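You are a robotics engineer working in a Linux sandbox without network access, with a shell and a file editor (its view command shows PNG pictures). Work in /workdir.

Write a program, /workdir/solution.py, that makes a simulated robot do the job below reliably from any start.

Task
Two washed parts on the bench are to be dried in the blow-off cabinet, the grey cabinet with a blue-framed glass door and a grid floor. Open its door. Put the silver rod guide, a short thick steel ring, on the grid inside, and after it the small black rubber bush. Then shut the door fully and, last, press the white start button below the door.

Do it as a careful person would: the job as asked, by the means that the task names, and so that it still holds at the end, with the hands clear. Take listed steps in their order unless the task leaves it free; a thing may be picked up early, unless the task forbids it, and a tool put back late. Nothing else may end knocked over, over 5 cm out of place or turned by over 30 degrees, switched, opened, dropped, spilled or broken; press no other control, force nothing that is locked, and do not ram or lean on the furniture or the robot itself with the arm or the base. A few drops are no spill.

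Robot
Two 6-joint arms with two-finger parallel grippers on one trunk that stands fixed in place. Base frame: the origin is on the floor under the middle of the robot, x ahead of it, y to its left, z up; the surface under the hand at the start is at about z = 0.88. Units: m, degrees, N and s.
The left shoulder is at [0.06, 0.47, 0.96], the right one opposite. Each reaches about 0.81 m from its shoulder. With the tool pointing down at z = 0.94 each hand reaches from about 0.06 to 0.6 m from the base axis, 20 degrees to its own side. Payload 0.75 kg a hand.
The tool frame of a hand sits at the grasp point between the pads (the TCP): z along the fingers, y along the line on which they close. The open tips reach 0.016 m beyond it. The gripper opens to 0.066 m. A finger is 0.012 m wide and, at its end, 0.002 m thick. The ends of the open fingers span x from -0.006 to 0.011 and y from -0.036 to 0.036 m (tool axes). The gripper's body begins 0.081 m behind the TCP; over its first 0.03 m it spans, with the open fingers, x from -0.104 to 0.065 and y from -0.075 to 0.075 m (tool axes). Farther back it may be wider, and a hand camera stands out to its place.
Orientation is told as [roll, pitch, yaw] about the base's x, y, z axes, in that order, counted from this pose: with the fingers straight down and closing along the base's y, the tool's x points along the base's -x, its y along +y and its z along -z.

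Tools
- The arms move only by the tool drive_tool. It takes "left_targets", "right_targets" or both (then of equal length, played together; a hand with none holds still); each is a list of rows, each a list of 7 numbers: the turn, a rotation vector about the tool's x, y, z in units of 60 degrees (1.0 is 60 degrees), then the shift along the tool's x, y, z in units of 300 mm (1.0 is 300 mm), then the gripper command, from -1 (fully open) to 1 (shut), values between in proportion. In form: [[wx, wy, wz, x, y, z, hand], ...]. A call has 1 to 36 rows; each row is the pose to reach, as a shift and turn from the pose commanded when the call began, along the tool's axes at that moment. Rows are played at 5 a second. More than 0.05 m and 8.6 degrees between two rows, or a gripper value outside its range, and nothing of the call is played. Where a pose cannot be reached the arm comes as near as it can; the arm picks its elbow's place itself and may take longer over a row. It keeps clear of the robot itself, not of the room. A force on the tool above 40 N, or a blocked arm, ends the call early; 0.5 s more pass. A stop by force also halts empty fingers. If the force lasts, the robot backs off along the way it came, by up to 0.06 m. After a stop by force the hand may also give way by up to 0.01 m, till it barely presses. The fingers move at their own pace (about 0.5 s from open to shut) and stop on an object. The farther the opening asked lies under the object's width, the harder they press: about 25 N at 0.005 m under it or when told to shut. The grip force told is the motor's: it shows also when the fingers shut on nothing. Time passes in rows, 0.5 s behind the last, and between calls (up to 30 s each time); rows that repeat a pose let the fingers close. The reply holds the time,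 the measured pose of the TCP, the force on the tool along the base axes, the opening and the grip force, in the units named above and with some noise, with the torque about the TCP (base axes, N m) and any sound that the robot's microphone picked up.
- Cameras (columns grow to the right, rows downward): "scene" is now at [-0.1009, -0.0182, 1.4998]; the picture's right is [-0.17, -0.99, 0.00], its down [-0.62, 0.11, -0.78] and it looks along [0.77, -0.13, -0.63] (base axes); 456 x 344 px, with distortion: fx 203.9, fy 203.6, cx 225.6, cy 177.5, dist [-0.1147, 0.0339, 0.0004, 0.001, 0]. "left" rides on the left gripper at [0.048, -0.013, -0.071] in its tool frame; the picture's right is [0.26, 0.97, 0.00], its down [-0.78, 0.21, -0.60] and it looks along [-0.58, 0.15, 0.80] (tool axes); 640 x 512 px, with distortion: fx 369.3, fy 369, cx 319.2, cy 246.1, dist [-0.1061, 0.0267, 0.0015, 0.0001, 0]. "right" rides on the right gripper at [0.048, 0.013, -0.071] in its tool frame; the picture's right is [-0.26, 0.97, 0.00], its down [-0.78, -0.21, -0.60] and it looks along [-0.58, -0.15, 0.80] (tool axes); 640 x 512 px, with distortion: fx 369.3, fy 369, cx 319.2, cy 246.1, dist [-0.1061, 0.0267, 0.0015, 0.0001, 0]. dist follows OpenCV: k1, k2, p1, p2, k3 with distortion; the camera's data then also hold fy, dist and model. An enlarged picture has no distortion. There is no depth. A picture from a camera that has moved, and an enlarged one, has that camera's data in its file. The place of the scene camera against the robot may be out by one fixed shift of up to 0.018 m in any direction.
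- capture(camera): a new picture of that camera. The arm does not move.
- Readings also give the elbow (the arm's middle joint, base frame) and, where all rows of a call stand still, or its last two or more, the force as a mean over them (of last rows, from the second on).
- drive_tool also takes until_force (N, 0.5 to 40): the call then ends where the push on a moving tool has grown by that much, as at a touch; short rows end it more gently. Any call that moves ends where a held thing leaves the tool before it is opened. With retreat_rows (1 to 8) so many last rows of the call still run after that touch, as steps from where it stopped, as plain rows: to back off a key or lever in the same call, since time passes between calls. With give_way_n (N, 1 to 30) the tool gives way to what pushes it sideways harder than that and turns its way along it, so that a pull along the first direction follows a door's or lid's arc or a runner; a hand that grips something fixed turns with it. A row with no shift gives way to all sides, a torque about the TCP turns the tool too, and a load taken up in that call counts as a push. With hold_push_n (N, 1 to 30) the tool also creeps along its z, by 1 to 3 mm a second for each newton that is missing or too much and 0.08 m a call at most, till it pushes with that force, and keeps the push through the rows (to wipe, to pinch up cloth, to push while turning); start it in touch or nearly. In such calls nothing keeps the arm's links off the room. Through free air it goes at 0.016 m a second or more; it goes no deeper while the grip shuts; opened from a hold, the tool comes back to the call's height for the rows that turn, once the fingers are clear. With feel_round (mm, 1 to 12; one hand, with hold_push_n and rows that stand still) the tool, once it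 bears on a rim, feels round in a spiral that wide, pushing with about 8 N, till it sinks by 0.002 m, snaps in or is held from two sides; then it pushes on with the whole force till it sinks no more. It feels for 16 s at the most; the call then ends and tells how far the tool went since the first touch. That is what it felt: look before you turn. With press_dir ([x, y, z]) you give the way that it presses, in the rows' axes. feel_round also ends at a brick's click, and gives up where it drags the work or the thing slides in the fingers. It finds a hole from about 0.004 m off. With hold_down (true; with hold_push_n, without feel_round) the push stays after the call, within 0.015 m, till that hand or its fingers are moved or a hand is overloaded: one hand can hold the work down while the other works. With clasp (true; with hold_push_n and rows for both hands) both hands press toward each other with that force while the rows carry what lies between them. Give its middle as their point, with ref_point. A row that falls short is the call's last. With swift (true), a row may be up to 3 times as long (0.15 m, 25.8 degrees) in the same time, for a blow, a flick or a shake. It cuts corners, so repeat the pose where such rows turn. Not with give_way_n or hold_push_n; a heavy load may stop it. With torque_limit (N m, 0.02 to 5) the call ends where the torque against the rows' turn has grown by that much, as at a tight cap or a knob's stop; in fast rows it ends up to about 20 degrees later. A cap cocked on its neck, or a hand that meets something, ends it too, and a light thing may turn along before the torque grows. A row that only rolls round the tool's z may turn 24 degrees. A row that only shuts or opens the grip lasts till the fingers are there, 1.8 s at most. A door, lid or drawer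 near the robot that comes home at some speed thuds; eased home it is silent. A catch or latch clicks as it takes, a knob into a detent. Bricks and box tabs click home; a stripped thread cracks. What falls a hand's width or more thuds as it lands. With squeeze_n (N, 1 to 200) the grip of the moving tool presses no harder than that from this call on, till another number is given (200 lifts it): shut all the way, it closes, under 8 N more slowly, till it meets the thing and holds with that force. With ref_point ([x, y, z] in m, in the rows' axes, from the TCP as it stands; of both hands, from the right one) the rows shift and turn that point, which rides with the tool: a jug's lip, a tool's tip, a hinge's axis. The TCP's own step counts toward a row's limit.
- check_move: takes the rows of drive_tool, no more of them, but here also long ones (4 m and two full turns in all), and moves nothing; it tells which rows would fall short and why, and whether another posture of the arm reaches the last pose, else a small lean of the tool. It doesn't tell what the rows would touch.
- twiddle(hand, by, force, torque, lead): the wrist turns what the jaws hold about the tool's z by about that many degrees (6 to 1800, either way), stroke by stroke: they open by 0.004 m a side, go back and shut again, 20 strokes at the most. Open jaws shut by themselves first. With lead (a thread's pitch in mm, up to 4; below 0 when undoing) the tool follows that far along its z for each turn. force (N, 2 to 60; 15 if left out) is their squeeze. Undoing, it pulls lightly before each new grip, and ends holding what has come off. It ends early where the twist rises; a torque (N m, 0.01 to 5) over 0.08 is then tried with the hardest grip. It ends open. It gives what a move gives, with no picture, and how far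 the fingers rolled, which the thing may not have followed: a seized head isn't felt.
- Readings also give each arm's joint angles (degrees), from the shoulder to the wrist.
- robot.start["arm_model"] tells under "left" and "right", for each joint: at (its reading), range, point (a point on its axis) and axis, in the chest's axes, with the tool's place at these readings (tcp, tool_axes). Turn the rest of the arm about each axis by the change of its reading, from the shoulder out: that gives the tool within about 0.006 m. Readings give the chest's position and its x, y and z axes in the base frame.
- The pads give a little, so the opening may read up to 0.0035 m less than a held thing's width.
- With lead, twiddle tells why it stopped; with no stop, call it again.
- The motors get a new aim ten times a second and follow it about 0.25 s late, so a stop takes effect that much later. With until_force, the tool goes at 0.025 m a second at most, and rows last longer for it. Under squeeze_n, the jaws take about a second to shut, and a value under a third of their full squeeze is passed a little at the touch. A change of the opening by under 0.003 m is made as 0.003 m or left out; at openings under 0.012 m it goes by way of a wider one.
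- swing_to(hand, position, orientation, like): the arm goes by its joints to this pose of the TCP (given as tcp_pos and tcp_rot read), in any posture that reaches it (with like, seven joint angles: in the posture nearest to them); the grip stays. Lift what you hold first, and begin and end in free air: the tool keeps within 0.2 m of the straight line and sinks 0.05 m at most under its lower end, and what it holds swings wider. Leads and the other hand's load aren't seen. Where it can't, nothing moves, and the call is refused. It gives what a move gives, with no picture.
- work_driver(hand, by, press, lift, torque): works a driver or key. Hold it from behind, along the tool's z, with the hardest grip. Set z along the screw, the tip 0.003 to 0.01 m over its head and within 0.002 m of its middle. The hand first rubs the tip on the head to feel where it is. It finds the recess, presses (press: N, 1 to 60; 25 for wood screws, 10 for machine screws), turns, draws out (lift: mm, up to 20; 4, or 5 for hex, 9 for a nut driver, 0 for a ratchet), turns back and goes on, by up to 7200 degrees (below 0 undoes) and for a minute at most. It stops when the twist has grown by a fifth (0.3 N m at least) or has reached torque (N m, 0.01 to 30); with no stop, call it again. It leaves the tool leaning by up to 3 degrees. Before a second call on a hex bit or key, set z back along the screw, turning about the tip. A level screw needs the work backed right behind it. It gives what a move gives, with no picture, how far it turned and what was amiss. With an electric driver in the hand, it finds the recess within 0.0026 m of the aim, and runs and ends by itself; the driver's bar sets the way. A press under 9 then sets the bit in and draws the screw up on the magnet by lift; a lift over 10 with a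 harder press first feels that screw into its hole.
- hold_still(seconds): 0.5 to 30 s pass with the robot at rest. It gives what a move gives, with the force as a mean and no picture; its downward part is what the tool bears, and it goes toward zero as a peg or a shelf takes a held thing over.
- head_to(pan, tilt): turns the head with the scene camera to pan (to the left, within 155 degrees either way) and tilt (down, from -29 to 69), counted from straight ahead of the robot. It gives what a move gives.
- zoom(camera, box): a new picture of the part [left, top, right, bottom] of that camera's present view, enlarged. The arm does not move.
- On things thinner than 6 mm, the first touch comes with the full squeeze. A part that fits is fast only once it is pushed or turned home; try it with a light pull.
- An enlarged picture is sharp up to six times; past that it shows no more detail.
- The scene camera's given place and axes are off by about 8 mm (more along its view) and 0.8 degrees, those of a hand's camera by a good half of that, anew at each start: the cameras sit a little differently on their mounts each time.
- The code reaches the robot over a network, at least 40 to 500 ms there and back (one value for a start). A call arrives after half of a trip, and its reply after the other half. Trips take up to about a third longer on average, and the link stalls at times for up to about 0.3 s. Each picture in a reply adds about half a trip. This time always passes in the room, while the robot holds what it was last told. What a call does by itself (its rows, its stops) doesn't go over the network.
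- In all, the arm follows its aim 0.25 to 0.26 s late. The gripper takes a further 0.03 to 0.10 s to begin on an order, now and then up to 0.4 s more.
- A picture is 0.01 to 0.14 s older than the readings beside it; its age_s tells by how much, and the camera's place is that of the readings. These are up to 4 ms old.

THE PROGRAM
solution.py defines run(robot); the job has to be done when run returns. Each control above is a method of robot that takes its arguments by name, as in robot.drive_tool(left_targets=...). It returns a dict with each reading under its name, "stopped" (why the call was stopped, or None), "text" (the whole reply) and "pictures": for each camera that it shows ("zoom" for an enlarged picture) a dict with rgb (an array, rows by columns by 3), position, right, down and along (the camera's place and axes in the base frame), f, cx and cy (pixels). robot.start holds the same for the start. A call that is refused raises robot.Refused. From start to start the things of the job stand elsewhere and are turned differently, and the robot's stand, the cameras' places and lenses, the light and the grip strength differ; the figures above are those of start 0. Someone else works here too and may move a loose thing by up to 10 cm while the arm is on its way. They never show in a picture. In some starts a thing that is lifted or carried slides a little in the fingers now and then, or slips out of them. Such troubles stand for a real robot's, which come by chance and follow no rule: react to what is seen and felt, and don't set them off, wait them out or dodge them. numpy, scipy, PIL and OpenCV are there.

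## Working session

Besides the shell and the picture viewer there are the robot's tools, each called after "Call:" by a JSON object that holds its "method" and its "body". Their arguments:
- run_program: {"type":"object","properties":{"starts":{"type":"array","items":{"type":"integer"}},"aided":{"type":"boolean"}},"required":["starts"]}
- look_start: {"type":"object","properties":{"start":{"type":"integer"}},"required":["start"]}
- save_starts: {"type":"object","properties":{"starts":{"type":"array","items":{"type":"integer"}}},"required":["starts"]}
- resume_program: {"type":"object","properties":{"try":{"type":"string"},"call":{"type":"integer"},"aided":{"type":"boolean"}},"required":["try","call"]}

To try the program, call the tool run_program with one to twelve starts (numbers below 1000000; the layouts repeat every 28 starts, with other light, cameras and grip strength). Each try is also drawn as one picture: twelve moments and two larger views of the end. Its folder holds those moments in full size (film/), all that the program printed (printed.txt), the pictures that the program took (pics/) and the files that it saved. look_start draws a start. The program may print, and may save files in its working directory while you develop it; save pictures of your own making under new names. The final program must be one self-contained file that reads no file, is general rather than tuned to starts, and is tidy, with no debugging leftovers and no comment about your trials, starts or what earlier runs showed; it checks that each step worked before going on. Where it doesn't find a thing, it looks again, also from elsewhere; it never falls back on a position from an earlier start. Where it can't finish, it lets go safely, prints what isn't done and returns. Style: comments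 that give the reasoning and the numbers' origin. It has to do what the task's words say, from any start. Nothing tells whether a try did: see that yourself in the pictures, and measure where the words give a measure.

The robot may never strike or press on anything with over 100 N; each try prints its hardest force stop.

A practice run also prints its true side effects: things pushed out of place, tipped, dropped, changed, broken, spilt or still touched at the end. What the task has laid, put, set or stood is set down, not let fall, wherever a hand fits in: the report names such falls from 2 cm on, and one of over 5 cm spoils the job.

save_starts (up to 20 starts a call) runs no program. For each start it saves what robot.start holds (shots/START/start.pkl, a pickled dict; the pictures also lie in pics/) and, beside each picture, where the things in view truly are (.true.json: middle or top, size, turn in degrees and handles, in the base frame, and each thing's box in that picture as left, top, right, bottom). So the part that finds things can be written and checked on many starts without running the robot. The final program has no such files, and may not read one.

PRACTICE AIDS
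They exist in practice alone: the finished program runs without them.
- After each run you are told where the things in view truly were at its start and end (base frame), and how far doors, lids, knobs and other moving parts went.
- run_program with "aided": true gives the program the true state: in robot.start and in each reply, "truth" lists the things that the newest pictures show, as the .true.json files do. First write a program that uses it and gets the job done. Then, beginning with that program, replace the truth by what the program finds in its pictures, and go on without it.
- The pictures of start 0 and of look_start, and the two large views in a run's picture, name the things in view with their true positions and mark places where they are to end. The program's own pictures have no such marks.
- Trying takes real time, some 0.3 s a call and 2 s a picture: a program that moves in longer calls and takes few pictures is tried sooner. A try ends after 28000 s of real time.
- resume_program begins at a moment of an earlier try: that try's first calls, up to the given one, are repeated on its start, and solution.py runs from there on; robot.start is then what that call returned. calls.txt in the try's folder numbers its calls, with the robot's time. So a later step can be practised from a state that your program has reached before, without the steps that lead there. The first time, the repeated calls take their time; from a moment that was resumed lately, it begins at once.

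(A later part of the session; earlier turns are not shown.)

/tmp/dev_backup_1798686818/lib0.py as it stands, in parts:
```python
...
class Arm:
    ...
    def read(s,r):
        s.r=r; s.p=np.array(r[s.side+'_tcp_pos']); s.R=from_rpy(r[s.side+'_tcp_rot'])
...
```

```bash
cd /workdir/dev; sed -n 301,540p p4_job.py; cat p5_run.py; cat mk.sh; cat wrap.py
```

```text
        if last is not None:
            spots.insert(0, spot_under(last))

        def matches():
            views = []
            for spot in spots:
                # At 0.3 m across, the picture is enlarged six times and at its sharpest.
                views.append(self.glance(spot + [0, 0, 0.015], 0.3))
                yield search_part(views[-1], part, spot, self.room(), fallen=False)
            # A part that has slipped from the fingers may lie on its side or upside down.
            for spot, view in zip(spots, views):
                yield search_part(view, part, spot, self.room(), fallen=True)

        # The second round has the arm elsewhere, in case it stood in the way.
        for height in (1.08, 1.2):
            self.park(height)
            score, pose = choose(matches(), SURE)
            if score > SEEN:
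                self.places[part] = pose
                return
        raise Failed(f"the {part.name} is not in sight")

    def on_grid(self, part):
        """Whether the part's middle was seen at least 15 mm inside the grid's front edge."""
        x, y, z = self.local(self.places[part])
        return z > GRID_Z and x > GRID_X + 0.015 and GRID_Y[0] < y < GRID_Y[1]

    def holding(self):
        """Whether the right hand is shut on something as wide as a part (29 to 41 mm)."""
        return self.right.wanted_opening == 0 and 0.015 < self.right.opening < 0.045

    def bearing(self, point):
        """The yaw at which the right arm points straight at a point."""
        offset = point[:2] - self.right.shoulder[:2]
        return np.degrees(np.arctan2(offset[1], offset[0]))

    def best_grasp(self, part, tilt):
        """Comfort and tool pose of the best way to take the part with the tool at this tilt."""
        pose = self.places[part]
        room = self.room(part, spot_under(pose)[2])
        yaws = self.bearing(pose[:3, 3]) + np.array(sorted(range(-60, 61, 6), key=abs))
        if abs(pose[2, 2]) < 0.9:
            # Lying on its side, it is taken square across or square by its ends.
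            axis = np.degrees(np.arctan2(pose[1, 2], pose[0, 2]))
            yaws = yaws[np.abs((yaws - axis + 45) % 90 - 45) < 13]
        grasps = (part.grasp(pose, tilt, yaw) for yaw in yaws)
        return choose((self.right.comfort(room, [grasp, backed(grasp, LOOK_FROM[0])], PICK_OPENING),
                       grasp) for grasp in grasps)

    def way_in(self, down):
        """Poses before the cabinet and over the slot, from which the hand comes down to `down`."""
        over = shifted(down, [0, 0, CARRY_HEIGHT])
        depth = self.local(over @ frame(TIP))[0] + 0.05
        return shifted(over, -depth * self.cabinet[:3, 0]), over

    def best_slot(self, part, tilt):
        """Comfort, place and tool pose of the best way to set the part down at this tilt."""
        room = self.room(part, GRID_Z)
        # The guide goes to the left of the bush, so that the arm need not reach over it. Both
        # stand at least 24 mm clear of the grid's edge; deeper in, the hand would near the roof.
        across = (-0.19, -0.205, -0.22) if part is GUIDE else (-0.27, -0.285, -0.255)
        slots = [part.standing(apply(self.cabinet, [GRID_X + x, y, GRID_Z]))
                 for y in across for x in (0.06, 0.045)]
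        downs = ((slot, part.grasp(slot, tilt, self.bearing(slot[:3, 3]) + aside))
                 for slot in slots for aside in (0, -10, -20, -30))
        # The fingers open to 44 mm as they let go.
        return choose((self.right.comfort(room, [down, *self.way_in(down)], 0.044), slot, down)
                      for slot, down in downs)

    def sight_part(self, part, reach):
        """Find the part in the hand's picture and put the miss down to the hand. Returns it."""
        known = self.places[part]
        score, pose = track_part(self.hand_view(), part, known, reach)
        if score < SEEN:
            raise Failed(f"the {part.name} is not where it was")
        miss = known[:3, 3] - pose[:3, 3]
        # A miss of over 20 mm is likelier a part that has been moved than the hand's error.
        # It is believed only once the head has seen the part in the same place again.
        if np.linalg.norm(miss) > 0.02 and np.linalg.norm(known[:3, 3] - self.doubted) > 0.01:
            self.doubted = known[:3, 3]
            raise Failed(f"the {part.name} seems to be {1000 * np.linalg.norm(miss):.0f} mm aside")
        self.right.error[:3] += miss
        return np.linalg.norm(miss)

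    def pick(self, part):
        """Come at the part along the fingers, taking aim on the way, and lift it."""
        arm, pose = self.right, self.places[part]
        # The part stays upright only if it is set down at the tilt at which it was taken. Steeper
        # tilts bring the wrist near the cabinet's roof, flatter ones the camera near the bench.
        comfort, self.tilt, grasp = choose(
            (min(comfort, self.best_slot(part, tilt)[0]), tilt, grasp)
            for tilt in (41, 45, 37, 49, 53, 33)
            for comfort, grasp in [self.best_grasp(part, tilt)])
        if comfort <= 0:
            raise Failed(f"the hand cannot get at the {part.name}")
        arm.wanted_opening = FULL_OPENING
        arm.travel(self.room(), backed(grasp, LOOK_FROM[0]))
        self.sight_part(part, 0.04)
        arm.wanted_opening = PICK_OPENING
        for distance in LOOK_FROM[1:]:
            if arm.settle(backed(grasp, distance)):
                raise Failed(f"the hand met something on its way down to the {part.name}")
            miss = self.sight_part(part, 0.015)
        if miss > 0.002:
            arm.settle(grasp)
        arm.grip(0)
        if not self.holding():
            arm.grip(PICK_OPENING)      # shut fingers would drag the part along as they leave
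            raise Failed(f"the fingers did not shut on the {part.name}")
        arm.load, self.taken_at = apply(np.linalg.inv(arm.pose) @ pose, part.points()), grasp
        lifted = shifted(backed(grasp, 0.02), [0, 0, 0.045])
        # Should the part slip out and stop the arm, the hand still comes clear of it.
        if arm.move(shifted(grasp, [0, 0, 0.03]), lifted, speed=0.06):
            arm.move(lifted)

    def set_down(self, down):
        """Lower the part till it bears on the floor, let go and lift the hand off it."""
        arm = self.right
        arm.move(shifted(down, [0, 0, 0.008]), speed=0.04)
        heights = [arm.pose[2, 3]]
        # Going down, the arm follows step for step until the part stands on something: then two
        # steps of 4 mm bring it less than 3 mm lower. This holds wherever the part has slid to.
        for depth in np.arange(-0.004, 0.035, 0.004):
            stopped = arm.move(shifted(down, [0, 0, -depth]), speed=0.02)
            heights.append(arm.pose[2, 3])
            if stopped or len(heights) > 2 and heights[-3] - heights[-1] < 0.003:
                break
        else:
            raise Failed("no floor was felt under the part")
        # With the push taken off, the hand does not drop as the fingers open.
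        arm.move(shifted(arm.aim, [0, 0, arm.pose[2, 3] - arm.aim[2, 3] - 0.003]), speed=0.03)
        arm.grip(arm.opening + 0.018)
        arm.load = np.zeros((0, 3))
        arm.move(shifted(arm.aim, [0, 0, CARRY_HEIGHT]), speed=0.06, rest=0)

    def place(self, part):
        """Carry the part over the bench to the cabinet's mouth and straight in to its slot."""
        arm = self.right
        _, slot, down = self.best_slot(part, self.tilt)
        before, over = self.way_in(down)
        # From here the hand's camera sees the panel past the part. Should that fail, the aim
        # taken on the part itself is good enough for a slot with 24 mm to spare.
        arm.travel(self.room(part), self.at_cabinet([-0.075, -0.27, 1.035], self.tilt, 25))
        self.sight_cabinet(2)
        if arm.move(before, over, speed=0.08) or not self.holding():
            raise Failed(f"the {part.name} did not get into the cabinet")
        self.places[part] = slot
        self.set_down(down)
        arm.move(shifted(before, [0, 0, CARRY_HEIGHT]), speed=0.08)

    def put_in(self, part):
        """Go on until the part is seen on the grid, wherever it gets to in between."""
        for _ in range(10):
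            if not self.holding():
                self.right.load = np.zeros((0, 3))
                self.find_part(part)
                if self.on_grid(part):
                    return
            try:
                if not self.holding():
                    self.pick(part)
                if self.holding():
                    self.place(part)
            except Failed as trouble:
                print(f"Trying again: {trouble}.")
                self.back_off(self.right)
        raise Failed(f"the {part.name} could not be set on the grid")

    def load_cabinet(self):
        self.find_part(BUSH)    # the hand has to keep clear of it while it takes the guide
        # Setting the bush down could disturb the guide, so that is looked at once more.
        for part in (GUIDE, BUSH, GUIDE):
            self.put_in(part)

    # -- the button

    def press_start(self, firmness):
        """Press START with the shut fingertips till it clicks or they trail by `firmness`."""
        arm = self.right

        def facing(gap):
            # Leaning 56 degrees, the hand clears both the bench and the door. Its foremost point
            # is then the fingertips' upper corner, 3 mm ahead of their middle and 3 mm above it.
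            return self.at_cabinet(START_BUTTON - [gap + 0.003, 0, 0.003], 56, 8)

        # Open fingers leave the panel in view; they shut only for the last 40 mm.
        arm.wanted_opening = FULL_OPENING
        arm.travel(self.room(), shifted(facing(0.075), [0, 0, 0.04]))
        sighted = self.sight_cabinet()
        arm.settle(shifted(facing(0.04), [0, 0, 0.005]))
        if self.sight_cabinet() or sighted:
            clicks = arm.clicks
            arm.grip(0)
            arm.settle(facing(0.01))
            start = arm.aim
            # The button clicks part way through its 4 mm, so one more step takes it home.
            for depth in np.arange(0.006, 0.035, 0.003):
                clicked = arm.clicks > clicks
                stopped = arm.move(shifted(start, depth * self.cabinet[:3, 0]), speed=0.02)
                if stopped or clicked or self.trail() > firmness:
                    break
        arm.move(shifted(facing(0.03), [0, 0, 0.02]), shifted(facing(0.05), [0, 0, 0.05]))
        self.park()

    def started(self):
        """Whether the amber (blowing) or the green (dry) lamp is lit."""
        view = self.glance(apply(self.cabinet, [0, -0.208, 0.95]), 0.3)
        brightness = view.rgb.mean(-1)
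        patch = np.mgrid[0:1, -0.005:0.0051:0.001, -0.005:0.0051:0.001].reshape(3, -1).T
        *lamps, display = (np.nanpercentile(
            sample(brightness, view.project(apply(self.cabinet, spot + patch))), 70)
            for spot in (*LAMPS, DISPLAY))
        # A dark lamp has about half of the display's brightness, a lit one about twice as much.
        return max(lamps) > 0.9 * display

    def start_cycle(self):
        for firmness in (0.009, 0.011, 0.013):      # about 15, 20 and 25 N (see trail)
            self.press_start(firmness)
            if self.started():
                return
        raise Failed("no lamp lights up after pressing START")

    def recover(self):
        """After a step has failed, bring both hands into the open and look at the door anew."""
        if self.cabinet is None:
            return
        if not np.allclose(self.left.aim, self.left_home, atol=0.001):
            self.back_off(self.left)
            self.left.travel(self.room(), self.left_home)
        self.back_off(self.right)
        if self.holding():
            # A part that is still held is stood back where it came from.
            self.right.travel(Room(self.cabinet, self.angle), shifted(self.taken_at, [0, 0, 0.04]))
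            self.set_down(self.taken_at)
        self.see_door(self.angle)
        self.park()


def run(robot):
    job = Job(robot)
    steps = [("find the cabinet", job.find_cabinet), ("open the door", job.open_door),
             ("put the guide and the bush on the grid", job.load_cabinet),
             ("shut the door", job.shut_door), ("press START", job.start_cycle)]
    # Each step goes by what it sees, so one that fails can be begun again.
    setbacks = 0
    while steps and setbacks < 3:
        name, step = steps[0]
        try:
            step()
            steps.pop(0)
        except (Failed, robot.Refused) as trouble:
            print(f"Could not {name}: {trouble}.")
            setbacks += 1
            try:
                job.recover()
            except (Failed, robot.Refused) as trouble:
                print(f"Could not get clear: {trouble}.")
    if steps:
        print(f"Not done: {'; '.join(name for name, _ in steps)}.")
    else:
        print("Done: both parts are on the grid, the door is shut and the cabinet has started.")
#!/bin/sh
cd /workdir/dev; cat p1_head.py p2_vision.py p3_arm.py p4_job.py $1 wrap.py > ../solution.py

# ---- development wrapper
import pickle as _pk, sys as _sys
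np.set_printoptions(precision=4,suppress=True,linewidth=200)
_TRUTH={}; _LOG=[]; _JOB=[]; _TR=[]; _print=print
def _tp(*a): _TR.append(' '.join(map(str,a)))
def print(*a): _tp('!!',*a); _print(*a)
class _Spy:
    def __init__(s,r): s._r=r; s.start=r.start; s.Refused=r.Refused; s.n=0; s._t(r.start)
    def _t(s,r):
        for t in r.get('truth') or []: _TRUTH[t['name']]=t
    def __getattr__(s,name):
        f=getattr(s._r,name)
        def call(**kw):
            r=f(**kw); s.n+=1; s._t(r)
            fr=_sys._getframe(1); names=[]
            while fr and len(names)<5: names.append(fr.f_code.co_name); fr=fr.f_back
            names='<'.join(n for n in names if n not in('play','run','_main','<module>','call','open_door','put_in','shut_door','load_cabinet','start_cycle','_run_code'))[:44]
            extra={a:b for a,b in r.items() if not a.startswith(('left_','right_','chest','head','time','text','pict','truth','stopped')) and a not in('taken','stops so far') and 'joints allow' not in a and 'cx and cy' not in a}
            if name=='drive_tool':
                k='left' if 'left_targets' in kw else 'right'; j=r[k+'_joint angles']; lag=''
                if _JOB:
                    a=getattr(_JOB[0],k); row=np.array(kw[k+'_targets'][-1]); c=a.command@frame(row[3:6]*.3,rotvec(row[:3]*60))
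                    d=difference(frame(r[k+'_tcp_pos'],tool_axes(*r[k+'_tcp_rot'])),c); lag=f'lag {(d[:3]*1000).round().astype(int)} {np.linalg.norm(d[3:]):.1f}'
                _tp(f"#{s.n} {r['time_s']} {names} {k[0]}{len(kw[k+'_targets'])} p{np.round(r[k+'_tcp_pos'],3)} {lag} F{np.round(r[k+'_wrist_force']).astype(int)} o{r[k+'_opening']*1000:.1f} g{r[k+'_gripper_force']:.0f} J{np.round(j[:2]+j[3:]).astype(int)}",('STOP '+str(r['stopped'])) if r['stopped'] else '',extra or '')
            elif name=='swing_to': _tp(f'#{s.n} swing_to',kw,r['right_tcp_pos'],r['right_tcp_rot'],r['right_joint angles'],r['stopped'])
            elif extra or r.get('stopped'): _tp(f'#{s.n}',name,extra,r.get('stopped'))
            for c,p in (r.get('pictures') or {}).items():
                J=_JOB[0] if _JOB else None
                _LOG.append(dict(n=s.n,who=names,cam=kw.get('camera'),pic=p,truth=dict(_TRUTH),state=J and dict(cabinet=J.cabinet,angle=J.angle,read=J.right.read,error=J.right.error.copy(),opening=J.right.opening,mount=J.mount,head_fix=J.head_fix,head_lift=J.head_lift,places={k.name:v for k,v in J.places.items()})))
            return r
        return call
def _trace(obj,name,fmt):
    f=getattr(obj,name) if not isinstance(obj,dict) else obj[name]
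    def g(*a,**k):
        r=f(*a,**k); _tp('   >',name,fmt(r,*a,**k)); return r
    if isinstance(obj,dict): obj[name]=g
    else: setattr(obj,name,g)
def _err(e): return f'{(e[:3]*1000).round(1)} {e[3:].round(1)}'
def _door(): return _TRUTH.get('blow-off cabinet door',{}).get('now')
def _cab(c):
    p=_TRUTH.get('blow-off cabinet door',{}).get('pivot'); return f'{c[:2,3]} yaw {rotvec_of(c[:3,:3])[2]:.2f} true {p}'
def _rel(part,pose):
    if pose is None: return 'none'
    J=_JOB[0]; q=apply(np.linalg.inv(J.cabinet),pose[:3,3]); t=_TRUTH.get('test bush' if part is BUSH else 'wet rod guide'); p=_TRUTH.get('blow-off cabinet door',{}).get('pivot')
    return f'{part.name} rel {q.round(4)} up {pose[2,2]:.2f}'+(f' off {((q-(np.array(t["centre"])-[p[0],p[1],0]))*1000).round(1)} tilt {t.get("tilt")}' if t and p else '')
_trace(globals(),'fit_cabinet',lambda r,*a:f'{_cab(r[0])} share {r[2]:.2f}')
_trace(globals(),'fit_mount',lambda r,v:f'{_err(difference(r[0],v.pose))} share {r[1]:.2f}')
_trace(globals(),'fit_door',lambda r,*a:f'{r[0]:.2f} share {r[1]:.2f} true {_door()}')
_trace(globals(),'fit_camera',lambda r,*a:f'{_err(difference(r[0]@np.linalg.inv(_JOB[0].mount),_JOB[0].right.read))} angle {r[1]:.1f} n {r[2]}/{r[3]}')
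_trace(globals(),'search_part',lambda r,v,part,*a,**k:f'{_rel(part,r[1])} score {r[0]:.2f}')
_trace(globals(),'track_part',lambda r,v,part,*a,**k:f'{_rel(part,r[1])} score {r[0]:.2f}')
_trace(Job,'started',lambda r,*a:r)
_init=Job.__init__
def _ji(s,r): _init(s,r); _JOB[:]=[s]
Job.__init__=_ji
_main=run
def run(robot):
    _TRUTH.clear(); _LOG.clear(); _JOB.clear(); _TR.clear()
    try: _main(_Spy(robot))
    finally: _pk.dump(_LOG,open('log.pkl','wb')); open('trace.txt','w').write('\n'.join(_TR)+'\n')
```

```bash
cd /workdir/dev; ./mk.sh p5_run.py; python3 -c "import ast;ast.parse(open('/workdir/solution.py').read())"
```

```text
(no output)
```

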